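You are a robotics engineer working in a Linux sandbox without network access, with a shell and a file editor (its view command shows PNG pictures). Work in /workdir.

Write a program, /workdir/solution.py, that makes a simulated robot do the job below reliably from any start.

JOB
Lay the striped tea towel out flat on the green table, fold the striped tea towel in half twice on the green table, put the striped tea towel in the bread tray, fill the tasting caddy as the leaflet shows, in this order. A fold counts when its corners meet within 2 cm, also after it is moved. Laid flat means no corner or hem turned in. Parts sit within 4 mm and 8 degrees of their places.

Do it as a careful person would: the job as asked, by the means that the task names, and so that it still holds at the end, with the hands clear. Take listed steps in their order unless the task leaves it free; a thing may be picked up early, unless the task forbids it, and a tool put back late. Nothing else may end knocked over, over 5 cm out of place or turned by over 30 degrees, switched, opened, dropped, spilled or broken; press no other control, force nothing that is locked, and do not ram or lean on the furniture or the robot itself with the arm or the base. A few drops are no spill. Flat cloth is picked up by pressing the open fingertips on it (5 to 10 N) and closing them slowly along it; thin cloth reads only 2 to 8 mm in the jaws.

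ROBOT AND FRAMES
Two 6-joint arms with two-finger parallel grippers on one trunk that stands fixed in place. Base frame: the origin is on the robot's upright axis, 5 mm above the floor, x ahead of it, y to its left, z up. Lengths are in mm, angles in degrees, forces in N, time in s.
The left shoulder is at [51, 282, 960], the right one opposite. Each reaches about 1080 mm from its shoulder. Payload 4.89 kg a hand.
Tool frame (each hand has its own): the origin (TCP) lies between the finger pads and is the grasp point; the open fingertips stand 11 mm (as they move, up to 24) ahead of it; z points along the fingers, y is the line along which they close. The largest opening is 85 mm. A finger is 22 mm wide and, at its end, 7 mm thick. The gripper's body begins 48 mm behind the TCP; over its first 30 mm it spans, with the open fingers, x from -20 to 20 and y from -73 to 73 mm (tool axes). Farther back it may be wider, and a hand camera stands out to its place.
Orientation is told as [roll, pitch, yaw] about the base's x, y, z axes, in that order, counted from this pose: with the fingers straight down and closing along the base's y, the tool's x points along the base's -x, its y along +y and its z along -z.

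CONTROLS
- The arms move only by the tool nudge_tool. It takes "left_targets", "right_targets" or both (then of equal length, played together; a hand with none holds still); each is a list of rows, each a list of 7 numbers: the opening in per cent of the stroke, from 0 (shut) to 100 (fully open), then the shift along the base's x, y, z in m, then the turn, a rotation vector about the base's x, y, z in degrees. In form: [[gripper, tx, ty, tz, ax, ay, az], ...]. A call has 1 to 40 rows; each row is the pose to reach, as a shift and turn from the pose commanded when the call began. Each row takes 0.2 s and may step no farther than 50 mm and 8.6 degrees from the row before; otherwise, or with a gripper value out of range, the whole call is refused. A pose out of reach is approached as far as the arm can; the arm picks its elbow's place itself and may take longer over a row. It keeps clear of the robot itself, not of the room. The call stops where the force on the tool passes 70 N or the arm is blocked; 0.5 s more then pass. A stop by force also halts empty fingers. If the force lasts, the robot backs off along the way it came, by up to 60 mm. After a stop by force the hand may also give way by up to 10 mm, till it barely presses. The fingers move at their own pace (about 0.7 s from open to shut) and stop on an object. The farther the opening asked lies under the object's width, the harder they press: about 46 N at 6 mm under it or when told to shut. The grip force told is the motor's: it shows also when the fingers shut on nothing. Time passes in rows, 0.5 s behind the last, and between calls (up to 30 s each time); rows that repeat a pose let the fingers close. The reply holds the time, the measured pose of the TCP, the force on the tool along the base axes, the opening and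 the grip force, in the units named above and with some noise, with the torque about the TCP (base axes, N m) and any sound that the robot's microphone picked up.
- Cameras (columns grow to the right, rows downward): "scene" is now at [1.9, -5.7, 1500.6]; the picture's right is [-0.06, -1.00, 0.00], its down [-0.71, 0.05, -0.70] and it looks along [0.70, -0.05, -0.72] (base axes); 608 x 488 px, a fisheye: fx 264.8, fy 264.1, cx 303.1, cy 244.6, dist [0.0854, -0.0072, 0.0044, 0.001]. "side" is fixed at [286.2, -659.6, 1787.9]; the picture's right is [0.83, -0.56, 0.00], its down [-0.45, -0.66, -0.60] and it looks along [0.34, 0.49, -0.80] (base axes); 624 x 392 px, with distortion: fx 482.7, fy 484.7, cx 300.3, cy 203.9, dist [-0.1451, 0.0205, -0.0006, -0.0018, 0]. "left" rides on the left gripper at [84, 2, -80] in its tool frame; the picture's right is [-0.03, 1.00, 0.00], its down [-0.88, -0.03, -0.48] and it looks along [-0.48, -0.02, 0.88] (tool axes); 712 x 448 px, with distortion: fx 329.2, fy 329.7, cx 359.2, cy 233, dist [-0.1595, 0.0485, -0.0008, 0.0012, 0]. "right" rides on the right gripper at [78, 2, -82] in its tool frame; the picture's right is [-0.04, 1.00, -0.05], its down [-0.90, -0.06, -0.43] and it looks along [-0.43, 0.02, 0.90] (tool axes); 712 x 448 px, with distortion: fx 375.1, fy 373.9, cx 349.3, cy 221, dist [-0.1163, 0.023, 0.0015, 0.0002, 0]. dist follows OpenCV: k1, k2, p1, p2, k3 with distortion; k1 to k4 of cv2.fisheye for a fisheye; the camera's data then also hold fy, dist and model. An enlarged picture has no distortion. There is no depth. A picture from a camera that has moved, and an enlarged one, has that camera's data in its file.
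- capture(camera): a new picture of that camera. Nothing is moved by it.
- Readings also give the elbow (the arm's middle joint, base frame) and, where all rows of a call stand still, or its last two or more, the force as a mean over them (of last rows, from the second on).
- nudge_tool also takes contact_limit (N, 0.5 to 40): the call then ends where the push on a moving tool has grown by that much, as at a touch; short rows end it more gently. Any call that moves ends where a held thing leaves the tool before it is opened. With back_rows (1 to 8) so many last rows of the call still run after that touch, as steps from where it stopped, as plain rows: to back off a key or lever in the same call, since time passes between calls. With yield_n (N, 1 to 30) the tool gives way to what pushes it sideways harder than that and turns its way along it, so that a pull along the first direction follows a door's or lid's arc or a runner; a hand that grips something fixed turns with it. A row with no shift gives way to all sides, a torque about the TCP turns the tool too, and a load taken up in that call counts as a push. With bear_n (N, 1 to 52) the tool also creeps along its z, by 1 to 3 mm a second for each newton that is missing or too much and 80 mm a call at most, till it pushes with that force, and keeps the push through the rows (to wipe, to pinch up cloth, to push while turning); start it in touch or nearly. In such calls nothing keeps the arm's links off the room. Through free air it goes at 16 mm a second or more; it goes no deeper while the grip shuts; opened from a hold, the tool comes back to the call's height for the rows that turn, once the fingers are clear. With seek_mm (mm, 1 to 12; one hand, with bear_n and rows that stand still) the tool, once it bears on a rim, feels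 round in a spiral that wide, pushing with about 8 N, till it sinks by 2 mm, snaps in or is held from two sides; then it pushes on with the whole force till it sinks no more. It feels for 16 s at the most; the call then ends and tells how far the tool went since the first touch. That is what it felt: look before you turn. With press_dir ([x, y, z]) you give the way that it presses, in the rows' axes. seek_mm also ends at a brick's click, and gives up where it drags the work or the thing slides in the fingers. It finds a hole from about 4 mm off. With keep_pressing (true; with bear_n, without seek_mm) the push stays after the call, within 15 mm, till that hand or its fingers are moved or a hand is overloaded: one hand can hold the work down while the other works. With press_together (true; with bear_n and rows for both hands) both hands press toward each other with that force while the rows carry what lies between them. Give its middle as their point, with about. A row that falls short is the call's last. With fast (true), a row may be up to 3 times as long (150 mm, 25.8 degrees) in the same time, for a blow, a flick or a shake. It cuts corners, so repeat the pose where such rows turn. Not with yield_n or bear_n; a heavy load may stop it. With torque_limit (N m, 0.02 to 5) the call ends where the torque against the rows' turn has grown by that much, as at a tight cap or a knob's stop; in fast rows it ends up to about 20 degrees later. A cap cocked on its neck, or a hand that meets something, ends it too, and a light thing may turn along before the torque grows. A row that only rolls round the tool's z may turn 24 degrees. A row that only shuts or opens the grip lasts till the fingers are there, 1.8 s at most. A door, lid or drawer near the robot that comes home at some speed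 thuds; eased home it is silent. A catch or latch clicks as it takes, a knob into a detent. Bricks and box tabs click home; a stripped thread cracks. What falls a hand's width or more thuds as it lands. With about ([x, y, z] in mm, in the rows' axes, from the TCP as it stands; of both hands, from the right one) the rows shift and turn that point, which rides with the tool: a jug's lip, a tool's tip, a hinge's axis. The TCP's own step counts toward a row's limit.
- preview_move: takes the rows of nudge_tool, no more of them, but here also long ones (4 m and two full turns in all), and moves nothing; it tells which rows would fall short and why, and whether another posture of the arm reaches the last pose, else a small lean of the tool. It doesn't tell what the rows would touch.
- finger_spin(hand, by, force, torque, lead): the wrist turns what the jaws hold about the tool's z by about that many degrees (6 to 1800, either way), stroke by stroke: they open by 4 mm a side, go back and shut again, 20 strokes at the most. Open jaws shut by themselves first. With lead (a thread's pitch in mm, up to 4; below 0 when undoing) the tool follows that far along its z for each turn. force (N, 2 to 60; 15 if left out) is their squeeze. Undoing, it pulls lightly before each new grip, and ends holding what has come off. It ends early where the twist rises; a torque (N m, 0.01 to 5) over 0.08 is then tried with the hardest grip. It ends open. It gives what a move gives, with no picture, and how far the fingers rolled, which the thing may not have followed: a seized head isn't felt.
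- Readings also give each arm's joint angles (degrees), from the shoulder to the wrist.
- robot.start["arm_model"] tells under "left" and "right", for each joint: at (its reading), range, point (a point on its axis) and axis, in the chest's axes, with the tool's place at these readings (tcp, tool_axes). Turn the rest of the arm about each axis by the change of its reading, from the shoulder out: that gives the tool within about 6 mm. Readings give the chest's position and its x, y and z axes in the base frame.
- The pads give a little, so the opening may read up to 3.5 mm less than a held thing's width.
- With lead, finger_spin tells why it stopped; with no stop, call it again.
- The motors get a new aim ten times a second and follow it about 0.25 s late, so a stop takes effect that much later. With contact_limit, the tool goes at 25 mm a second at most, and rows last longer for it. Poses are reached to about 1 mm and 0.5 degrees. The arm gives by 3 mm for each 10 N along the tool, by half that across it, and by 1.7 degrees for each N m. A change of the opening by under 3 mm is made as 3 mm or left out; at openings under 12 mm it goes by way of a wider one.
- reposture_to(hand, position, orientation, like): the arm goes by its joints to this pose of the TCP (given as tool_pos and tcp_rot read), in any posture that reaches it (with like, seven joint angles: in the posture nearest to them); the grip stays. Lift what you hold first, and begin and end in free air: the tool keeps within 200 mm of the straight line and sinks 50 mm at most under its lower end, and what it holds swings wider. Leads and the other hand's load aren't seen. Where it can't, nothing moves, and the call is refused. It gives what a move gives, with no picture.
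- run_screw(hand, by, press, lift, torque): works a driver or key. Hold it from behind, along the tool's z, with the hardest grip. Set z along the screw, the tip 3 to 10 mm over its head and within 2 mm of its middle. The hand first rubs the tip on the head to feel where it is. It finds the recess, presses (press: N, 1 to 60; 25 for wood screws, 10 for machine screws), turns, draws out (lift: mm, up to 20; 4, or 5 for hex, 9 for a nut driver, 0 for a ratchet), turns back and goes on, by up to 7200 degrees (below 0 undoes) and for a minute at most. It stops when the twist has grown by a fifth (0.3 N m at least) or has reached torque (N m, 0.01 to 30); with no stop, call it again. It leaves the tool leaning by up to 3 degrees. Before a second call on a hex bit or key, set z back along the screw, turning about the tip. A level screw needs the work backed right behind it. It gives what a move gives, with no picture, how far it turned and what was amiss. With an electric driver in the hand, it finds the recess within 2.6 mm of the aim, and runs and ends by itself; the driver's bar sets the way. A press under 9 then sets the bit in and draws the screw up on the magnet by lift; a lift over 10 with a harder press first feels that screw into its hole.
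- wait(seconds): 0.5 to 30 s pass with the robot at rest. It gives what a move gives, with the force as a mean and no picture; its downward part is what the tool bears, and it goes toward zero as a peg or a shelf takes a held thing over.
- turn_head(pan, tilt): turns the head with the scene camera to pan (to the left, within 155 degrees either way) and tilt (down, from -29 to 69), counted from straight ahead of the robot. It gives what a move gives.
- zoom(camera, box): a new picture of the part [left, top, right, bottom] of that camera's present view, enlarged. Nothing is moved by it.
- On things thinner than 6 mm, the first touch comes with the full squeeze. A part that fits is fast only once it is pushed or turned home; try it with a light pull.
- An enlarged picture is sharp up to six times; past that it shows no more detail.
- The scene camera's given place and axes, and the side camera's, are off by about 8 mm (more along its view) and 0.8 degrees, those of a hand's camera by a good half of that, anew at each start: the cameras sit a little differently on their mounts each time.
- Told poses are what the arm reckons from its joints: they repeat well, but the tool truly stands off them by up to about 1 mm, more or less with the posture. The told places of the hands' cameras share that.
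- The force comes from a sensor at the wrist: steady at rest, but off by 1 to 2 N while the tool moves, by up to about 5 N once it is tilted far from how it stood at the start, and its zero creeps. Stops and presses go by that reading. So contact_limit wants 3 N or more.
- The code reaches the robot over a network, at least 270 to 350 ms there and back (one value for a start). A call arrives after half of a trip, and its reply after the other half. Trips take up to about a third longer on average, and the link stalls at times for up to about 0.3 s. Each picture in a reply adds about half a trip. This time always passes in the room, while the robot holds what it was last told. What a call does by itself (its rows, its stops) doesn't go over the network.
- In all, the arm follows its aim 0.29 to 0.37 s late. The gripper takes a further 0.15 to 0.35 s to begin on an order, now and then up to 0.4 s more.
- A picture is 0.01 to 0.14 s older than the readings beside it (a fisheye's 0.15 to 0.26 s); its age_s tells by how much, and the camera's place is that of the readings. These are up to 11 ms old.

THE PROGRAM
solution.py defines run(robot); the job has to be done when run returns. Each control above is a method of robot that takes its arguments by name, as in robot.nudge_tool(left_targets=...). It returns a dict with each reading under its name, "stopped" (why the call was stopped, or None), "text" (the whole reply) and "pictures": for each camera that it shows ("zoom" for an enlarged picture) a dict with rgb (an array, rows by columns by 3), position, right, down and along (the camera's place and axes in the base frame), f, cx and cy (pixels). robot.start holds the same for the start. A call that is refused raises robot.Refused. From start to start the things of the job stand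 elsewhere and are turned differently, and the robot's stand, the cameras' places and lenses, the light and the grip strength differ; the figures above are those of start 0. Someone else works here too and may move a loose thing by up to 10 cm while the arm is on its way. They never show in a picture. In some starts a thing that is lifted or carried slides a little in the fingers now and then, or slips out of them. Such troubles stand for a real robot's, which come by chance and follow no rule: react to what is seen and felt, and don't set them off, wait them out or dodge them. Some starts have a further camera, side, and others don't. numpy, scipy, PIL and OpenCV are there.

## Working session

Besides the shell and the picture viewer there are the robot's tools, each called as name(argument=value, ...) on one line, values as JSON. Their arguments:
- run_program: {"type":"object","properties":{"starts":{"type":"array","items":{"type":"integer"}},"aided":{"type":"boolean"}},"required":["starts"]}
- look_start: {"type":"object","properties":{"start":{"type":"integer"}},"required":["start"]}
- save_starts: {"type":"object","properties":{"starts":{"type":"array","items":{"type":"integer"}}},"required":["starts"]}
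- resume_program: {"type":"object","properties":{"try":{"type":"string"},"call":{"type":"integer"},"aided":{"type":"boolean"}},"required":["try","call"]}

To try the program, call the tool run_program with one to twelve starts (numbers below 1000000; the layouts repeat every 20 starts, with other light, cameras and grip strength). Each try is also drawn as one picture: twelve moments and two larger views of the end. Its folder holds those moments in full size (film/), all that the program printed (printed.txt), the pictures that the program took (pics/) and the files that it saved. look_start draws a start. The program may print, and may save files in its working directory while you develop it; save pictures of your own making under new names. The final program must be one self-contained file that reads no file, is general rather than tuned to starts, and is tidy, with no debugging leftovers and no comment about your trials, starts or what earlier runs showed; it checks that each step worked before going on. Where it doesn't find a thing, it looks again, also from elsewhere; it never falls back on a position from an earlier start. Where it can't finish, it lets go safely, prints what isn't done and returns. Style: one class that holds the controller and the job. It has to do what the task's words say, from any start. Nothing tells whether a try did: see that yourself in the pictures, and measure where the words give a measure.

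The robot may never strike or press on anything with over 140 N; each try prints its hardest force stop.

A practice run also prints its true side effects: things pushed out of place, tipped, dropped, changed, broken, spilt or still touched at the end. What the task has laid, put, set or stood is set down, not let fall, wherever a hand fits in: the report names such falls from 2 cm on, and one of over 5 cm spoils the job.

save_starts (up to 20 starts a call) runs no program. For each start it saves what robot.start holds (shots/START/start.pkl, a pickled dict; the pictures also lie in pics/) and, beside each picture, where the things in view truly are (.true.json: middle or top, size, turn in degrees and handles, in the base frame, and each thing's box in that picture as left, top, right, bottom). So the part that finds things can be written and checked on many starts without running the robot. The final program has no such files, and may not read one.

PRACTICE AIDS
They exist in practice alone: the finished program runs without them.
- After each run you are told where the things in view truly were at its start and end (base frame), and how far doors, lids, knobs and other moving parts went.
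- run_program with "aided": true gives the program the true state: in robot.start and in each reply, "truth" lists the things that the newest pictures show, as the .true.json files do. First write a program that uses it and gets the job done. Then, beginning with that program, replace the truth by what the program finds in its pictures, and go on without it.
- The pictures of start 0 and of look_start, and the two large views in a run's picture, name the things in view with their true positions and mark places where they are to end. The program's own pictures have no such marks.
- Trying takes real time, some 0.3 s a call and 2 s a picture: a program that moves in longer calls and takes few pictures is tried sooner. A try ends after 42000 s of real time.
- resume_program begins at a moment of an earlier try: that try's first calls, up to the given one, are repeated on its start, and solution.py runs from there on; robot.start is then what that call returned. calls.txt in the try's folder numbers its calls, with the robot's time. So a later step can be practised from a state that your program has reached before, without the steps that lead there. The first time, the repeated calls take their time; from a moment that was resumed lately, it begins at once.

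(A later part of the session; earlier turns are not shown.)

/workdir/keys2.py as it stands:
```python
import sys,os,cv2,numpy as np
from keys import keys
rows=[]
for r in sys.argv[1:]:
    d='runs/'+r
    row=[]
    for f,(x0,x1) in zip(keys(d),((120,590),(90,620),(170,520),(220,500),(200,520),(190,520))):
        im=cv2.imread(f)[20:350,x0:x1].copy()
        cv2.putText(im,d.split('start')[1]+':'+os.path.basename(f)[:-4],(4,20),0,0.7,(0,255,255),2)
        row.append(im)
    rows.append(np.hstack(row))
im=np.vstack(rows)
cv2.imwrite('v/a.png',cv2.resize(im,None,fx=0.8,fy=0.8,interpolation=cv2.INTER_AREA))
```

run_program(starts=[161,162,163,164,165,166,167,168,169,170,171,177])

```text
start 161: the program ran to its end; ended at 1225 s after 450 calls; force stops 0; side effects: none; picture: runs/090_start161/film.png
truly, at the start (base frame, mm): striped tea towel middle [795.0, 90.0, 754.0], its own corners [[873.0, 68.0, 739.0], [786.0, 148.0, 736.0], [741.0, 138.0, 740.0], [785.0, 108.0, 785.0]], 18% lying open; green table top [870.0, 93.0, 735.0], turned -88.0 degrees; bread tray top [904.0, 387.0, 740.0], turned -111.0 degrees; strawberry jam jar middle [646.0, -92.0, 755.0], turned -153.0 degrees; spoon pot middle [935.0, -60.0, 758.0], turned 148.0 degrees; marmalade jar middle [681.0, -211.0, 755.0], turned 159.0 degrees; spoon pot middle [939.0, -231.0, 758.0], turned 178.0 degrees; blueberry jam jar middle [683.0, -288.0, 755.0], turned -174.0 degrees; spoon pot middle [994.0, -288.0, 758.0], turned 165.0 degrees; plain mini bagel middle [660.0, -405.0, 747.0], turned -115.0 degrees; bread tray middle [904.0, 387.0, 751.0], turned -111.0 degrees
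truly, at the end (base frame, mm): striped tea towel middle [895.0, 399.0, 747.0], its own corners [[818.0, 491.0, 752.0], [827.0, 494.0, 743.0], [822.0, 493.0, 743.0], [820.0, 496.0, 750.0]], 26% lying open; green table top [870.0, 93.0, 735.0], turned -88.0 degrees; bread tray top [904.0, 387.0, 740.0], turned -111.0 degrees; strawberry jam jar middle [807.0, -188.0, 767.0], turned -160.0 degrees; spoon pot middle [846.0, -252.0, 769.0], turned 165.0 degrees; marmalade jar middle [795.0, -240.0, 767.0], turned -128.0 degrees; spoon pot middle [857.0, -200.0, 769.0], turned -178.0 degrees; blueberry jam jar middle [783.0, -292.0, 767.0], turned -145.0 degrees; spoon pot middle [835.0, -303.0, 769.0], turned 85.0 degrees; green tea mini bagel middle [657.0, -533.0, 747.0], turned 46.0 degrees; plain mini bagel middle [660.0, -405.0, 747.0], turned -115.0 degrees; collar middle [709.0, -609.0, 743.0], turned -170.0 degrees; folded yellow t-shirt middle [791.0, 668.0, 784.0]; plain mini bagel middle [785.0, -572.0, 747.0], turned 173.0 degrees

start 162: the program ran to its end; ended at 1505 s after 524 calls; force stops 0; side effects: none; picture: runs/090_start162/film.png
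truly, at the start (base frame, mm): striped tea towel middle [704.0, -17.0, 761.0], its own corners [[753.0, 19.0, 742.0], [677.0, 84.0, 742.0], [643.0, 10.0, 742.0], [705.0, -3.0, 809.0]], 19% lying open; green table top [873.0, 50.0, 741.0], turned -91.0 degrees; bread tray top [783.0, 296.0, 746.0], turned -103.0 degrees; strawberry jam jar middle [931.0, -339.0, 764.0], turned -142.0 degrees; spoon pot middle [942.0, -197.0, 766.0], turned 162.0 degrees; marmalade jar middle [613.0, -328.0, 764.0], turned 167.0 degrees; spoon pot middle [966.0, -277.0, 766.0], turned -151.0 degrees; blueberry jam jar middle [671.0, -251.0, 764.0], turned 163.0 degrees; spoon pot middle [670.0, -164.0, 766.0], turned -174.0 degrees; plain mini bagel middle [652.0, -421.0, 753.0], turned -91.0 degrees; cocoa mini bagel middle [766.0, -478.0, 753.0], turned -67.0 degrees; dowel middle [898.0, -483.0, 816.0], turned 175.0 degrees; tasting caddy middle [818.0, -279.0, 753.0], turned -91.0 degrees; dowel middle [894.0, -529.0, 816.0], turned 175.0 degrees; green tea mini bagel middle [635.0, -556.0, 753.0], turned 26.0 degrees; bread tray middle [783.0, 296.0, 755.0], turned -103.0 degrees
truly, at the end (base frame, mm): striped tea towel middle [781.0, 307.0, 749.0], its own corners [[695.0, 388.0, 750.0], [694.0, 390.0, 754.0], [690.0, 377.0, 752.0], [696.0, 388.0, 747.0]], 25% lying open; green table top [873.0, 50.0, 741.0], turned -91.0 degrees; bread tray top [783.0, 296.0, 746.0], turned -103.0 degrees; strawberry jam jar middle [791.0, -219.0, 777.0], turned -102.0 degrees; spoon pot middle [849.0, -339.0, 779.0], turned 34.0 degrees; marmalade jar middle [790.0, -279.0, 777.0], turned -152.0 degrees; spoon pot middle [850.0, -220.0, 779.0], turned -155.0 degrees; blueberry jam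 jar middle [789.0, -340.0, 777.0], turned -167.0 degrees; spoon pot middle [850.0, -279.0, 779.0], turned 132.0 degrees; green tea mini bagel middle [635.0, -556.0, 753.0], turned 26.0 degrees; plain mini bagel middle [652.0, -421.0, 753.0], turned -91.0 degrees; collar middle [640.0, -644.0, 748.0], turned 142.0 degrees; plain mini bagel middle [735.0, -584.0, 753.0], turned -155.0 degrees; collar middle [623.0, -764.0, 748.0], turned -140.0 degrees; cocoa mini bagel middle [766.0, -478.0, 753.0], turned -67.0 degrees

start 163: the program ran to its end; ended at 998 s after 357 calls; force stops 0; side effects: none; picture: runs/090_start163/film.png
truly, at the start (base frame, mm): striped tea towel middle [761.0, 39.0, 748.0], its own corners [[887.0, 44.0, 743.0], [784.0, 77.0, 732.0], [707.0, 26.0, 732.0], [771.0, 63.0, 767.0]], 20% lying open; green table top [885.0, 50.0, 731.0], turned -90.0 degrees; bread tray top [794.0, 334.0, 736.0], turned -104.0 degrees; strawberry jam jar middle [888.0, -103.0, 753.0], turned -165.0 degrees; spoon pot middle [932.0, -363.0, 756.0], turned -148.0 degrees; marmalade jar middle [966.0, -268.0, 753.0], turned -164.0 degrees; spoon pot middle [704.0, -214.0, 756.0], turned -173.0 degrees; blueberry jam jar middle [731.0, -98.0, 753.0], turned -153.0 degrees; spoon pot middle [631.0, -333.0, 756.0], turned 178.0 degrees; green tea mini bagel middle [664.0, -553.0, 744.0], turned 7.0 degrees; plain mini bagel middle [635.0, -456.0, 744.0], turned -107.0 degrees; collar middle [694.0, -639.0, 739.0], turned 172.0 degrees; bread tray middle [794.0, 334.0, 747.0], turned -104.0 degrees; collar middle [667.0, -782.0, 739.0], turned -137.0 degrees; collar middle [633.0, -869.0, 739.0], turned 171.0 degrees
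truly, at the end (base frame, mm): striped tea towel middle [790.0, 339.0, 741.0], its own corners [[709.0, 427.0, 746.0], [710.0, 419.0, 740.0], [711.0, 427.0, 742.0], [711.0, 428.0, 744.0]], 25% lying open; green table top [885.0, 50.0, 731.0], turned -90.0 degrees; bread tray top [794.0, 334.0, 736.0], turned -104.0 degrees; strawberry jam jar middle [818.0, -214.0, 765.0], turned 180.0 degrees; spoon pot middle [870.0, -236.0, 768.0], turned -89.0 degrees; marmalade jar middle [798.0, -268.0, 765.0], turned -92.0 degrees; spoon pot middle [850.0, -288.0, 768.0], turned -151.0 degrees; blueberry jam jar middle [777.0, -320.0, 765.0], turned -151.0 degrees; spoon pot middle [829.0, -341.0, 768.0], turned -154.0 degrees; plain mini bagel middle [635.0, -456.0, 744.0], turned -107.0 degrees; green tea mini bagel middle [664.0, -553.0, 744.0], turned 7.0 degrees; collar middle [694.0, -639.0, 739.0], turned 172.0 degrees; cocoa mini bagel middle [780.0, -477.0, 744.0], turned -48.0 degrees

start 164: the program ran to its end; ended at 1282 s after 474 calls; force stops 0; side effects: none; picture: runs/090_start164/film.png
truly, at the start (base frame, mm): striped tea towel middle [722.0, -36.0, 762.0], its own corners [[790.0, -41.0, 754.0], [773.0, 28.0, 741.0], [632.0, -66.0, 741.0], [697.0, -7.0, 751.0]], 16% lying open; green table top [874.0, -18.0, 740.0], turned -95.0 degrees; bread tray top [799.0, 239.0, 745.0], turned -98.0 degrees; strawberry jam jar middle [664.0, -332.0, 764.0], turned 156.0 degrees; spoon pot middle [827.0, -146.0, 766.0], turned -165.0 degrees; marmalade jar middle [901.0, -408.0, 764.0], turned 133.0 degrees; spoon pot middle [664.0, -422.0, 766.0], turned -173.0 degrees; blueberry jam jar middle [925.0, -321.0, 764.0], turned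 171.0 degrees; spoon pot middle [705.0, -168.0, 766.0], turned 159.0 degrees; bread tray middle [799.0, 239.0, 755.0], turned -98.0 degrees; plain mini bagel middle [596.0, -492.0, 752.0], turned -137.0 degrees; cocoa mini bagel middle [701.0, -536.0, 752.0], turned -83.0 degrees; green tea mini bagel middle [610.0, -613.0, 752.0], turned 61.0 degrees; tasting caddy middle [796.0, -338.0, 752.0], turned -96.0 degrees
truly, at the end (base frame, mm): striped tea towel middle [798.0, 248.0, 750.0], its own corners [[702.0, 316.0, 748.0], [706.0, 325.0, 748.0], [703.0, 318.0, 750.0], [704.0, 314.0, 746.0]], 25% lying open; green table top [874.0, -18.0, 740.0], turned -95.0 degrees; bread tray top [799.0, 239.0, 745.0], turned -98.0 degrees; strawberry jam jar middle [775.0, -275.0, 777.0], turned 159.0 degrees; spoon pot middle [829.0, -342.0, 779.0], turned -129.0 degrees; marmalade jar middle [769.0, -335.0, 777.0], turned -171.0 degrees; spoon pot middle [835.0, -281.0, 779.0], turned -123.0 degrees; blueberry jam jar middle [763.0, -395.0, 777.0], turned 61.0 degrees; spoon pot middle [823.0, -401.0, 779.0], turned 72.0 degrees; plain mini bagel middle [596.0, -492.0, 752.0], turned -137.0 degrees; green tea mini bagel middle [610.0, -613.0, 752.0], turned 61.0 degrees; cocoa mini bagel middle [701.0, -536.0, 752.0], turned -83.0 degrees; collar middle [628.0, -709.0, 749.0], turned -174.0 degrees; plain mini bagel middle [708.0, -634.0, 752.0], turned -176.0 degrees; dowel middle [849.0, -569.0, 814.0], turned -150.0 degrees

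start 165: the program ran to its end; ended at 1134 s after 442 calls; force stops 0; side effects: none; picture: runs/090_start165/film.png
truly, at the start (base frame, mm): striped tea towel middle [730.0, -36.0, 765.0], its own corners [[772.0, -72.0, 808.0], [836.0, -70.0, 744.0], [629.0, -57.0, 744.0], [678.0, -13.0, 765.0]], 19% lying open; green table top [875.0, -6.0, 743.0], turned -94.0 degrees; bread tray top [828.0, 199.0, 748.0], turned -120.0 degrees; strawberry jam jar middle [933.0, -146.0, 763.0], turned -164.0 degrees; spoon pot middle [625.0, -157.0, 765.0], turned 139.0 degrees; marmalade jar middle [657.0, -365.0, 763.0], turned 164.0 degrees; spoon pot middle [907.0, -307.0, 765.0], turned 138.0 degrees; blueberry jam jar middle [680.0, -272.0, 763.0], turned -160.0 degrees; spoon pot middle [917.0, -388.0, 765.0], turned 153.0 degrees; bread tray middle [828.0, 199.0, 759.0], turned -120.0 degrees; tasting caddy middle [799.0, -334.0, 753.0], turned -77.0 degrees; plain mini bagel middle [625.0, -481.0, 755.0], turned -144.0 degrees; cocoa mini bagel middle [704.0, -509.0, 755.0], turned -69.0 degrees; dowel middle [798.0, -560.0, 818.0], turned -140.0 degrees; green tea mini bagel middle [616.0, -599.0, 755.0], turned 86.0 degrees; dowel middle [828.0, -596.0, 818.0], turned -140.0 degrees
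truly, at the end (base frame, mm): striped tea towel middle [840.0, 236.0, 753.0], its own corners [[788.0, 341.0, 751.0], [788.0, 343.0, 758.0], [786.0, 342.0, 759.0], [787.0, 336.0, 749.0]], 25% lying open; green table top [875.0, -6.0, 743.0], turned -94.0 degrees; bread tray top [836.0, 230.0, 748.0], turned -122.0 degrees; strawberry jam jar middle [764.0, -289.0, 774.0], turned -171.0 degrees; spoon pot middle [837.0, -379.0, 776.0], turned 86.0 degrees; marmalade jar middle [776.0, -340.0, 774.0], turned -177.0 degrees; spoon pot middle [815.0, -277.0, 776.0], turned 111.0 degrees; blueberry jam jar middle [787.0, -390.0, 774.0], turned 168.0 degrees; spoon pot middle [827.0, -329.0, 776.0], turned 117.0 degrees; green tea mini bagel middle [616.0, -599.0, 755.0], turned 86.0 degrees; plain mini bagel middle [625.0, -481.0, 755.0], turned -144.0 degrees; collar middle [605.0, -696.0, 751.0], turned 125.0 degrees; cocoa mini bagel middle [704.0, -509.0, 755.0], turned -69.0 degrees; plain mini bagel middle [698.0, -607.0, 755.0], turned 162.0 degrees; dowel middle [798.0, -560.0, 818.0], turned -140.0 degrees; collar middle [589.0, -802.0, 751.0], turned -138.0 degrees

start 166: the program ran to its end; ended at 1481 s after 519 calls; force stops 0; side effects: none; picture: runs/090_start166/film.png
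truly, at the start (base frame, mm): striped tea towel middle [750.0, 72.0, 756.0], its own corners [[868.0, 100.0, 738.0], [740.0, 210.0, 738.0], [691.0, 166.0, 738.0], [790.0, -46.0, 769.0]], 25% lying open; green table top [877.0, 37.0, 737.0], turned -91.0 degrees; bread tray top [743.0, 318.0, 742.0], turned -92.0 degrees; strawberry jam jar middle [649.0, -196.0, 757.0], turned 129.0 degrees; spoon pot middle [911.0, -146.0, 759.0], turned 160.0 degrees; marmalade jar middle [917.0, -308.0, 757.0], turned -177.0 degrees; spoon pot middle [692.0, -153.0, 759.0], turned 175.0 degrees; blueberry jam jar middle [934.0, -251.0, 757.0], turned -136.0 degrees; spoon pot middle [651.0, -342.0, 759.0], turned 157.0 degrees; plain mini bagel middle [662.0, -450.0, 749.0], turned -148.0 degrees; cocoa mini bagel middle [769.0, -478.0, 749.0], turned -100.0 degrees; tasting caddy middle [814.0, -287.0, 747.0], turned -89.0 degrees; green tea mini bagel middle [639.0, -569.0, 749.0], turned 22.0 degrees; dowel middle [906.0, -509.0, 816.0], turned 178.0 degrees; plain mini bagel middle [755.0, -559.0, 749.0], turned -163.0 degrees; dowel middle [904.0, -558.0, 816.0], turned 178.0 degrees
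truly, at the end (base frame, mm): striped tea towel middle [737.0, 315.0, 749.0], its own corners [[640.0, 391.0, 753.0], [644.0, 382.0, 744.0], [646.0, 389.0, 746.0], [640.0, 389.0, 747.0]], 25% lying open; green table top [877.0, 37.0, 737.0], turned -91.0 degrees; bread tray top [743.0, 318.0, 742.0], turned -92.0 degrees; strawberry jam jar middle [790.0, -235.0, 768.0], turned 123.0 degrees; spoon pot middle [843.0, -286.0, 771.0], turned -158.0 degrees; marmalade jar middle [791.0, -287.0, 768.0], turned -154.0 degrees; spoon pot middle [841.0, -233.0, 771.0], turned 165.0 degrees; blueberry jam jar middle [791.0, -339.0, 768.0], turned -91.0 degrees; spoon pot middle [844.0, -338.0, 771.0], turned 105.0 degrees; green tea mini bagel middle [639.0, -569.0, 749.0], turned 22.0 degrees; plain mini bagel middle [662.0, -450.0, 749.0], turned -148.0 degrees; collar middle [689.0, -682.0, 745.0], turned -172.0 degrees; plain mini bagel middle [755.0, -559.0, 749.0], turned -163.0 degrees; cocoa mini bagel middle [769.0, -478.0, 749.0], turned -100.0 degrees

start 167: the program ran to its end; ended at 1126 s after 441 calls; force stops 0; side effects: none; picture: runs/090_start167/film.png
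truly, at the start (base frame, mm): striped tea towel middle [770.0, -121.0, 747.0], its own corners [[891.0, -66.0, 741.0], [789.0, -95.0, 732.0], [660.0, -137.0, 732.0], [789.0, -89.0, 774.0]], 19% lying open; green table top [901.0, -71.0, 731.0], turned -95.0 degrees; bread tray top [857.0, 141.0, 736.0], turned -86.0 degrees; strawberry jam jar middle [618.0, -327.0, 751.0], turned 173.0 degrees; spoon pot middle [921.0, -249.0, 754.0], turned 158.0 degrees; marmalade jar middle [986.0, -453.0, 751.0], turned 148.0 degrees; spoon pot middle [923.0, -355.0, 754.0], turned 163.0 degrees; blueberry jam jar middle [668.0, -420.0, 751.0], turned 175.0 degrees; spoon pot middle [690.0, -204.0, 754.0], turned 173.0 degrees; plain mini bagel middle [621.0, -528.0, 742.0], turned -133.0 degrees; tasting caddy middle [821.0, -390.0, 741.0], turned -66.0 degrees; cocoa mini bagel middle [758.0, -582.0, 742.0], turned -60.0 degrees; dowel middle [889.0, -599.0, 808.0], turned -172.0 degrees; green tea mini bagel middle [628.0, -678.0, 742.0], turned 71.0 degrees; plain mini bagel middle [744.0, -671.0, 742.0], turned -173.0 degrees; dowel middle [898.0, -643.0, 808.0], turned -172.0 degrees
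truly, at the end (base frame, mm): striped tea towel middle [842.0, 176.0, 740.0], its own corners [[738.0, 235.0, 737.0], [742.0, 233.0, 758.0], [738.0, 241.0, 741.0], [739.0, 234.0, 739.0]], 26% lying open; green table top [901.0, -71.0, 731.0], turned -95.0 degrees; bread tray top [857.0, 173.0, 736.0], turned -86.0 degrees; strawberry jam jar middle [776.0, -351.0, 763.0], turned 168.0 degrees; spoon pot middle [825.0, -330.0, 765.0], turned 123.0 degrees; marmalade jar middle [798.0, -400.0, 763.0], turned -139.0 degrees; spoon pot middle [848.0, -378.0, 765.0], turned 132.0 degrees; blueberry jam jar middle [820.0, -449.0, 763.0], turned 163.0 degrees; spoon pot middle [869.0, -427.0, 765.0], turned 117.0 degrees; plain mini bagel middle [621.0, -528.0, 742.0], turned -133.0 degrees; green tea mini bagel middle [628.0, -678.0, 742.0], turned 71.0 degrees; cocoa mini bagel middle [758.0, -582.0, 742.0], turned -60.0 degrees; plain mini bagel middle [744.0, -671.0, 742.0], turned -173.0 degrees

start 168: the program ran to its end; ended at 1111 s after 406 calls; force stops 0; side effects: none; picture: runs/090_start168/film.png
truly, at the start (base frame, mm): striped tea towel middle [746.0, 143.0, 756.0], its own corners [[779.0, 180.0, 735.0], [713.0, 240.0, 735.0], [708.0, 189.0, 735.0], [730.0, 151.0, 801.0]], 19% lying open; green table top [865.0, 149.0, 734.0], turned -84.0 degrees; bread tray top [839.0, 434.0, 739.0], turned -80.0 degrees; strawberry jam jar middle [763.0, -53.0, 757.0], turned -166.0 degrees; spoon pot middle [836.0, -3.0, 760.0], turned 158.0 degrees; marmalade jar middle [692.0, -131.0, 757.0], turned -141.0 degrees; spoon pot middle [991.0, -39.0, 760.0], turned -170.0 degrees; blueberry jam jar middle [670.0, -247.0, 757.0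], turned -155.0 degrees; spoon pot middle [977.0, -155.0, 760.0], turned -150.0 degrees; plain mini bagel middle [710.0, -378.0, 746.0], turned -93.0 degrees; tasting caddy middle [843.0, -178.0, 746.0], turned -72.0 degrees; cocoa mini bagel middle [799.0, -381.0, 746.0], turned -64.0 degrees; green tea mini bagel middle [701.0, -490.0, 746.0], turned 94.0 degrees
truly, at the end (base frame, mm): striped tea towel middle [818.0, 432.0, 747.0], its own corners [[706.0, 489.0, 749.0], [716.0, 469.0, 740.0], [714.0, 479.0, 744.0], [707.0, 481.0, 748.0]], 25% lying open; green table top [865.0, 149.0, 734.0], turned -84.0 degrees; bread tray top [839.0, 434.0, 739.0], turned -80.0 degrees; strawberry jam jar middle [798.0, -130.0, 770.0], turned -173.0 degrees; spoon pot middle [873.0, -168.0, 773.0], turned 147.0 degrees; marmalade jar middle [817.0, -187.0, 770.0], turned -98.0 degrees; spoon pot middle [892.0, -225.0, 773.0], turned 91.0 degrees; blueberry jam jar middle [836.0, -244.0, 770.0], turned 172.0 degrees; spoon pot middle [855.0, -112.0, 773.0], turned -145.0 degrees; green tea mini bagel middle [701.0, -490.0, 746.0], turned 94.0 degrees; collar middle [708.0, -589.0, 743.0], turned -141.0 degrees; folded yellow t-shirt middle [684.0, 739.0, 783.0]; folded yellow t-shirt middle [688.0, 735.0, 763.0]; plain mini bagel middle [710.0, -378.0, 746.0], turned -93.0 degrees; folded yellow t-shirt middle [687.0, 743.0, 744.0]

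start 169: the program ran to its end; ended at 1066 s after 398 calls; force stops 0; side effects: none; picture: runs/090_start169/film.png
truly, at the start (base frame, mm): striped tea towel middle [781.0, -25.0, 768.0], its own corners [[867.0, -9.0, 746.0], [777.0, 74.0, 745.0], [735.0, -33.0, 745.0], [807.0, -13.0, 806.0]], 19% lying open; green table top [876.0, 36.0, 744.0], turned -90.0 degrees; bread tray top [833.0, 290.0, 749.0], turned -103.0 degrees; strawberry jam jar middle [658.0, -263.0, 766.0], turned -161.0 degrees; spoon pot middle [978.0, -167.0, 769.0], turned -168.0 degrees; marmalade jar middle [693.0, -345.0, 766.0], turned 147.0 degrees; spoon pot middle [980.0, -223.0, 769.0], turned -173.0 degrees; blueberry jam jar middle [749.0, -153.0, 766.0], turned 174.0 degrees; spoon pot middle [926.0, -363.0, 769.0], turned 169.0 degrees; plain mini bagel middle [651.0, -436.0, 756.0], turned -110.0 degrees; cocoa mini bagel middle [767.0, -474.0, 756.0], turned -51.0 degrees; tasting caddy middle [832.0, -286.0, 756.0], turned -141.0 degrees; green tea mini bagel middle [647.0, -563.0, 756.0], turned 82.0 degrees; dowel middle [904.0, -490.0, 822.0], turned -167.0 degrees; plain mini bagel middle [790.0, -558.0, 756.0], turned -140.0 degrees; dowel middle [910.0, -544.0, 822.0], turned -167.0 degrees
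truly, at the end (base frame, mm): striped tea towel middle [826.0, 311.0, 753.0], its own corners [[739.0, 400.0, 755.0], [747.0, 400.0, 754.0], [750.0, 394.0, 751.0], [735.0, 387.0, 759.0]], 26% lying open; green table top [876.0, 36.0, 744.0], turned -90.0 degrees; bread tray top [834.0, 304.0, 749.0], turned -103.0 degrees; strawberry jam jar middle [860.0, -229.0, 779.0], turned 167.0 degrees; spoon pot middle [851.0, -311.0, 781.0], turned 144.0 degrees; marmalade jar middle [815.0, -266.0, 779.0], turned 142.0 degrees; spoon pot middle [806.0, -347.0, 781.0], turned -163.0 degrees; blueberry jam jar middle [770.0, -302.0, 779.0], turned 151.0 degrees; spoon pot middle [896.0, -275.0, 781.0], turned -134.0 degrees; green tea mini bagel middle [647.0, -563.0, 756.0], turned 82.0 degrees; plain mini bagel middle [651.0, -436.0, 756.0], turned -110.0 degrees; collar middle [658.0, -662.0, 752.0], turned 178.0 degrees; cocoa mini bagel middle [767.0, -474.0, 756.0], turned -51.0 degrees; plain mini bagel middle [790.0, -558.0, 756.0], turned -140.0 degrees; folded yellow t-shirt middle [817.0, 613.0, 793.0]; collar middle [685.0, -763.0, 752.0], turned -163.0 degrees

start 170: the program ran to its end; ended at 1068 s after 432 calls; force stops 0; side effects: none; picture: runs/090_start170/film.png
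truly, at the start (base frame, mm): striped tea towel middle [790.0, -7.0, 759.0], its own corners [[894.0, -24.0, 739.0], [862.0, -93.0, 739.0], [637.0, -25.0, 739.0], [741.0, 52.0, 760.0]], 21% lying open; green table top [874.0, 30.0, 738.0], turned -93.0 degrees; bread tray top [880.0, 292.0, 743.0], turned -99.0 degrees; strawberry jam jar middle [619.0, -113.0, 759.0], turned 172.0 degrees; spoon pot middle [924.0, -351.0, 761.0], turned 155.0 degrees; marmalade jar middle [664.0, -339.0, 759.0], turned 163.0 degrees; spoon pot middle [911.0, -228.0, 761.0], turned -173.0 degrees; blueberry jam jar middle [938.0, -106.0, 759.0], turned -179.0 degrees; spoon pot middle [623.0, -213.0, 761.0], turned -159.0 degrees; tasting caddy middle [797.0, -300.0, 749.0], turned -80.0 degrees; plain mini bagel middle [662.0, -508.0, 750.0], turned -130.0 degrees; cocoa mini bagel middle [761.0, -498.0, 750.0], turned -81.0 degrees; green tea mini bagel middle [626.0, -587.0, 750.0], turned 96.0 degrees; dowel middle [867.0, -522.0, 815.0], turned -171.0 degrees
truly, at the end (base frame, mm): striped tea towel middle [879.0, 296.0, 749.0], its own corners [[786.0, 371.0, 749.0], [803.0, 372.0, 755.0], [787.0, 365.0, 750.0], [793.0, 375.0, 744.0]], 26% lying open; green table top [874.0, 30.0, 738.0], turned -93.0 degrees; bread tray top [880.0, 292.0, 743.0], turned -99.0 degrees; strawberry jam jar middle [765.0, -252.0, 770.0], turned 148.0 degrees; spoon pot middle [817.0, -243.0, 773.0], turned 134.0 degrees; marmalade jar middle [774.0, -305.0, 770.0], turned -156.0 degrees; spoon pot middle [835.0, -348.0, 773.0], turned 139.0 degrees; blueberry jam jar middle [783.0, -357.0, 770.0], turned 86.0 degrees; spoon pot middle [826.0, -295.0, 773.0], turned 140.0 degrees;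 green tea mini bagel middle [626.0, -587.0, 750.0], turned 96.0 degrees; plain mini bagel middle [662.0, -508.0, 750.0], turned -130.0 degrees; collar middle [592.0, -720.0, 746.0], turned 167.0 degrees; plain mini bagel middle [748.0, -578.0, 750.0], turned 168.0 degrees; cocoa mini bagel middle [761.0, -498.0, 750.0], turned -81.0 degrees; collar middle [587.0, -820.0, 746.0], turned 157.0 degrees

start 171: the program ran to its end; ended at 952 s after 361 calls; force stops 0; side effects: none; picture: runs/090_start171/film.png
truly, at the start (base frame, mm): striped tea towel middle [740.0, 143.0, 761.0], its own corners [[847.0, 173.0, 742.0], [702.0, 237.0, 740.0], [665.0, 146.0, 750.0], [774.0, 183.0, 768.0]], 18% lying open; green table top [859.0, 172.0, 739.0], turned -84.0 degrees; bread tray top [821.0, 489.0, 744.0], turned -81.0 degrees; strawberry jam jar middle [720.0, -10.0, 761.0], turned 158.0 degrees; spoon pot middle [836.0, 35.0, 763.0], turned 136.0 degrees; marmalade jar middle [730.0, -253.0, 761.0], turned 178.0 degrees; spoon pot middle [942.0, -155.0, 763.0], turned -166.0 degrees; blueberry jam jar middle [639.0, -179.0, 761.0], turned -148.0 degrees; spoon pot middle [952.0, -218.0, 763.0], turned -138.0 degrees; plain mini bagel middle [674.0, -335.0, 750.0], turned -132.0 degrees; tasting caddy middle [840.0, -165.0, 750.0], turned -91.0 degrees; cocoa mini bagel middle [758.0, -377.0, 750.0], turned -12.0 degrees
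truly, at the end (base frame, mm): striped tea towel middle [821.0, 500.0, 748.0], its own corners [[710.0, 540.0, 746.0], [708.0, 546.0, 748.0], [710.0, 542.0, 750.0], [715.0, 535.0, 745.0]], 24% lying open; green table top [859.0, 172.0, 739.0], turned -84.0 degrees; bread tray top [821.0, 489.0, 744.0], turned -81.0 degrees; strawberry jam jar middle [814.0, -106.0, 773.0], turned 158.0 degrees; spoon pot middle [870.0, -221.0, 776.0], turned 119.0 degrees; marmalade jar middle [813.0, -164.0, 773.0], turned -148.0 degrees; spoon pot middle [870.0, -108.0, 776.0], turned -121.0 degrees; blueberry jam jar middle [812.0, -221.0, 773.0], turned -115.0 degrees; spoon pot middle [869.0, -165.0, 776.0], turned -54.0 degrees; green tea mini bagel middle [698.0, -464.0, 750.0], turned 82.0 degrees; collar middle [707.0, -587.0, 746.0], turned 157.0 degrees; plain mini bagel middle [674.0, -335.0, 750.0], turned -132.0 degrees; folded yellow t-shirt middle [734.0, 739.0, 788.0]; collar middle [715.0, -721.0, 746.0], turned 160.0 degrees; collar middle [772.0, -633.0, 746.0], turned -151.0 degrees; cocoa mini bagel middle [758.0, -377.0, 750.0], turned -12.0 degrees

start 177: the program ran to its end; ended at 976 s after 369 calls; force stops 0; side effects: none; picture: runs/090_start177/film.png
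truly, at the start (base frame, mm): striped tea towel middle [819.0, -79.0, 761.0], its own corners [[928.0, -133.0, 742.0], [878.0, -109.0, 742.0], [660.0, -79.0, 742.0], [805.0, -26.0, 756.0]], 22% lying open; green table top [882.0, -52.0, 741.0], turned -96.0 degrees; bread tray top [832.0, 249.0, 746.0], turned -67.0 degrees; strawberry jam jar middle [900.0, -428.0, 764.0], turned 166.0 degrees; spoon pot middle [626.0, -406.0, 767.0], turned -170.0 degrees; marmalade jar middle [653.0, -235.0, 764.0], turned 158.0 degrees; spoon pot middle [910.0, -354.0, 767.0], turned -163.0 degrees; blueberry jam jar middle [631.0, -322.0, 764.0], turned 178.0 degrees; spoon pot middle [888.0, -222.0, 767.0], turned -178.0 degrees; plain mini bagel middle [615.0, -516.0, 753.0], turned -126.0 degrees; cocoa mini bagel middle [723.0, -559.0, 753.0], turned -83.0 degrees; green tea mini bagel middle [587.0, -643.0, 753.0], turned 8.0 degrees; tasting caddy middle [793.0, -367.0, 753.0], turned -94.0 degrees; plain mini bagel middle [685.0, -642.0, 753.0], turned 152.0 degrees; dowel middle [788.0, -630.0, 821.0], turned 126.0 degrees; dowel middle [828.0, -605.0, 821.0], turned 126.0 degrees
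truly, at the end (base frame, mm): striped tea towel middle [820.0, 249.0, 751.0], its own corners [[701.0, 272.0, 749.0], [701.0, 274.0, 757.0], [701.0, 272.0, 758.0], [703.0, 267.0, 747.0]], 26% lying open; green table top [882.0, -52.0, 741.0], turned -96.0 degrees; bread tray top [832.0, 249.0, 746.0], turned -67.0 degrees; strawberry jam jar middle [769.0, -304.0, 777.0], turned 174.0 degrees; spoon pot middle [821.0, -430.0, 780.0], turned 138.0 degrees; marmalade jar middle [766.0, -365.0, 777.0], turned -175.0 degrees; spoon pot middle [830.0, -309.0, 780.0], turned -160.0 degrees; blueberry jam jar middle [762.0, -426.0, 777.0], turned -143.0 degrees; spoon pot middle [825.0, -368.0, 780.0], turned 122.0 degrees; plain mini bagel middle [615.0, -516.0, 753.0], turned -126.0 degrees; green tea mini bagel middle [587.0, -643.0, 753.0], turned 8.0 degrees; collar middle [571.0, -736.0, 749.0], turned 151.0 degrees; plain mini bagel middle [685.0, -642.0, 753.0], turned 152.0 degrees; cocoa mini bagel middle [723.0, -559.0, 753.0], turned -83.0 degrees; dowel middle [788.0, -630.0, 821.0], turned 126.0 degrees; dowel middle [828.0, -605.0, 821.0], turned 126.0 degrees
```

```bash
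cd /workdir && cat > fin90.py <<'E'
import numpy as np, itertools
E={161:([[818,491,752],[827,494,743],[822,493,743],[820,496,750]],740,-111),
162:([[695,388,750],[694,390,754],[690,377,752],[696,388,747]],746,-103),
163:([[709,427,746],[710,419,740],[711,427,742],[711,428,744]],736,-104),
164:([[702,316,748],[706,325,748],[703,318,750],[704,314,746]],745,-98),
165:([[788,341,751],[788,343,758],[786,342,759],[787,336,749]],748,-122),
166:([[640,391,753],[644,382,744],[646,389,746],[640,389,747]],742,-92),
167:([[738,235,737],[742,233,758],[738,241,741],[739,234,739]],736,-86),
168:([[706,489,749],[716,469,740],[714,479,744],[707,481,748]],739,-80),
169:([[739,400,755],[747,400,754],[750,394,751],[735,387,759]],749,-103),
170:([[786,371,749],[803,372,755],[787,365,750],[793,375,744]],743,-99),
171:([[710,540,746],[708,546,748],[710,542,750],[715,535,745]],744,-81),
177:([[701,272,749],[701,274,757],[701,272,758],[703,267,747]],746,-67)}
if __name__=='__main__':
  for k,(C,z,a) in E.items():
    C=np.array(C,float); t=np.radians(a+90); R=np.array([[np.cos(t),np.sin(t),0],[-np.sin(t),np.cos(t),0],[0,0,1]])
    L=(C-[*C[C[:,2].argmin(),:2],z])@R.T
    P=list(itertools.combinations(range(4),2))
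    print(k,'max3d %.1f max2d %.1f'%(max(np.linalg.norm(C[i]-C[j]) for i,j in P),max(np.linalg.norm((C[i]-C[j])[:2]) for i,j in P)),{f'{i}{j}':round(float(np.linalg.norm(C[i]-C[j]))) for i,j in P},L.round().astype(int).tolist())
E
python3 fin90.py; cat fin85.py | head -30; cat fin.py | head -20; python3 keys2.py 090_start167 090_start168 090_start169 090_start170 090_start162 090_start161
```

```text
161 max3d 13.1 max2d 9.5 {'01': 13, '02': 10, '03': 6, '12': 5, '13': 10, '23': 8} [[-7, -6, 12], [0, 0, 3], [-4, -3, 3], [-7, -1, 10]]
162 max3d 13.7 max2d 13.6 {'01': 5, '02': 12, '03': 3, '12': 14, '13': 8, '23': 13} [[-1, 0, 4], [-2, 1, 8], [-3, -12, 6], [0, 0, 1]]
163 max3d 10.0 max2d 9.1 {'01': 10, '02': 4, '03': 3, '12': 8, '13': 10, '23': 2} [[-3, 8, 10], [0, 0, 4], [-1, 8, 6], [-1, 9, 8]]
164 max3d 11.4 max2d 11.2 {'01': 10, '02': 3, '03': 3, '12': 8, '13': 11, '23': 6} [[-2, 2, 3], [0, 11, 3], [-2, 4, 5], [0, 0, 1]]
165 max3d 11.7 max2d 7.1 {'01': 7, '02': 8, '03': 5, '12': 2, '13': 11, '23': 12} [[-2, 5, 3], [-3, 6, 10], [-4, 5, 11], [0, 0, 1]]
166 max3d 13.3 max2d 9.8 {'01': 13, '02': 9, '03': 6, '12': 8, '13': 9, '23': 6} [[-4, 9, 11], [0, 0, 2], [2, 7, 4], [-4, 7, 5]]
167 max3d 21.5 max2d 8.9 {'01': 21, '02': 7, '03': 2, '12': 19, '13': 19, '23': 7} [[0, 0, 1], [4, -2, 22], [0, 6, 5], [1, -1, 3]]
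168 max3d 24.1 max2d 22.4 {'01': 24, '02': 14, '03': 8, '12': 11, '13': 17, '23': 8} [[-6, 21, 10], [0, 0, 1], [0, 10, 5], [-7, 13, 9]]
169 max3d 18.4 max2d 17.7 {'01': 8, '02': 13, '03': 14, '12': 7, '13': 18, '23': 18} [[-12, 3, 6], [-4, 5, 5], [0, 0, 2], [-13, -10, 10]]
170 max3d 18.2 max2d 17.5 {'01': 18, '02': 6, '03': 9, '12': 18, '13': 15, '23': 13} [[-6, -5, 6], [10, -1, 12], [-4, -11, 7], [0, 0, 1]]
171 max3d 13.4 max2d 13.0 {'01': 7, '02': 4, '03': 7, '12': 5, '13': 13, '23': 10} [[-4, 6, 2], [-5, 12, 4], [-4, 8, 6], [0, 0, 1]]
177 max3d 12.4 max2d 7.3 {'01': 8, '02': 9, '03': 6, '12': 2, '13': 12, '23': 12} [[0, 5, 3], [1, 7, 11], [0, 5, 12], [0, 0, 1]]
from fin import show
import numpy as np
D={137:([[706,268,747],[709,254,763],[705,274,753],[709,258,749]],746,-67),
138:([[714,294,755],[706,302,757],[706,301,758],[717,293,753]],752,-38),
139:([[800,390,741],[800,387,749],[804,396,745],[801,390,742]],740,-111),
140:([[703,521,748],[696,521,748],[694,518,741],[697,518,751]],740,-139),
141:([[811,486,746],[820,489,741],[819,491,743],[815,490,744]],740,-111),
142:([[698,385,749],[695,391,752],[692,387,755],[698,387,747]],746,-103),
143:([[706,429,739],[707,431,741],[707,427,746],[707,422,737]],736,-104),
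144:([[706,323,757],[707,318,750],[710,329,746],[699,321,757]],745,-98),
145:([[782,344,757],[790,341,751],[788,346,754],[783,344,755]],748,-122),
147:([[736,232,739],[738,241,748],[735,236,747],[735,233,737]],736,-86),
148:([[713,480,746],[719,476,740],[714,482,741],[715,481,743]],739,-80),
149:([[745,402,750],[743,391,759],[744,403,753],[743,401,751]],749,-103)}
if __name__=='__main__':
  for k,v in D.items(): show(k,*v)
  Q={137:((793,-367,-94),[[769,-305],[766,-365],[762,-426],[821,-431],[830,-310],[826,-370]]),
  138:((829,-254,-59),[[774,-216],[805,-267],[837,-319],[857,-237],[826,-185],[886,-288]]),
  139:((823,-301,-108),[[817,-242],[800,-292],[784,-343],[834,-360],[850,-309],[867,-258]]),
  140:((807,-296,-92),[[783,-239],[780,-295],[779,-351],[834,-353],[839,-241],[836,-298]]),
  141:((818,-245,-103),[[808,-188],[796,-239],[784,-290],[847,-251],[858,-199],[835,-302]]),
  142:((818,-279,-91),[[792,-219],[790,-278],[790,-338],[849,-339],[851,-220],[851,-278]]),
  143:((821,-277,-111),[[818,-216],[797,-268],[776,-321],[870,-236],[850,-289],[829,-342]]),
  144:((796,-338,-96),[[775,-275],[768,-335],[762,-396],[828,-341],[835,-281],[821,-402]]),
  145:((799,-334,-77),[[763,-288],[775,-339],[786,-390],[825,-327],[837,-378],[814,-277]]),
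  147:((821,-390,-66),[[776,-351],[798,-401],[820,-449],[869,-427],[825,-329],[848,-378]]),
  148:((843,-178,-72),[[798,-130],[817,-187],[836,-244],[874,-169],[893,-225],[856,-112]]),
  149:((832,-286,-141),[[860,-230],[815,-265],[771,-302],[851,-310],[807,-346],[896,-274]])}
  for k,((x,y,a),P) in Q.items():
    t=np.radians(a); R=np.array([[np.cos(t),np.sin(t)],[-np.sin(t),np.cos(t)]]); print(k,((np.array(P)-[x,y])@R.T).round().astype(int).tolist())
import numpy as np,itertools
D={91:([[709,542,745],[709,538,756],[712,542,748],[711,538,746]],744,-81),
92:([[683,468,748],[683,459,747],[684,461,745],[686,460,751]],745,-97),
93:([[724,409,768],[713,406,754],[716,412,761],[719,407,767]],753,-109),
94:([[787,516,742],[773,515,751],[776,514,747],[780,513,744]],741,-149),
95:([[687,325,751],[678,316,759],[683,327,755],[682,326,753]],750,-98),
96:([[678,377,751],[692,376,743],[682,391,742],[682,376,748]],736,-76),
97:([[699,267,768],[703,270,755],[705,274,756],[701,269,763]],746,-67),
98:([[709,301,755],[711,292,772],[703,296,759],[712,299,757]],752,-39),
100:([[720,467,746],[719,452,751],[717,464,754],[720,466,741]],740,-126),
101:([[825,494,746],[814,482,751],[821,487,745],[819,485,744]],740,-111),
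102:([[699,393,755],[695,389,758],[692,392,764],[697,392,753]],746,-103)}
def show(k,C,z,a):
    C=np.array(C,float); t=np.radians(a+90); R=np.array([[np.cos(t),np.sin(t),0],[-np.sin(t),np.cos(t),0],[0,0,1]])
    P=(C-np.r_[C[:,:2].mean(0),z])@R.T; o=np.argsort(P[:,2])
    print(k,o,'along',P[o,0].round(),'across',P[o,1].round(),'z',P[o,2],'max3d %.1f max2d %.1f'%tuple(max(np.linalg.norm((p-q)[:n]) for p,q in itertools.combinations(C,2)) for n in(3,2)))
if __name__=='__main__':
    for k,v in D.items(): show(k,*v)
```

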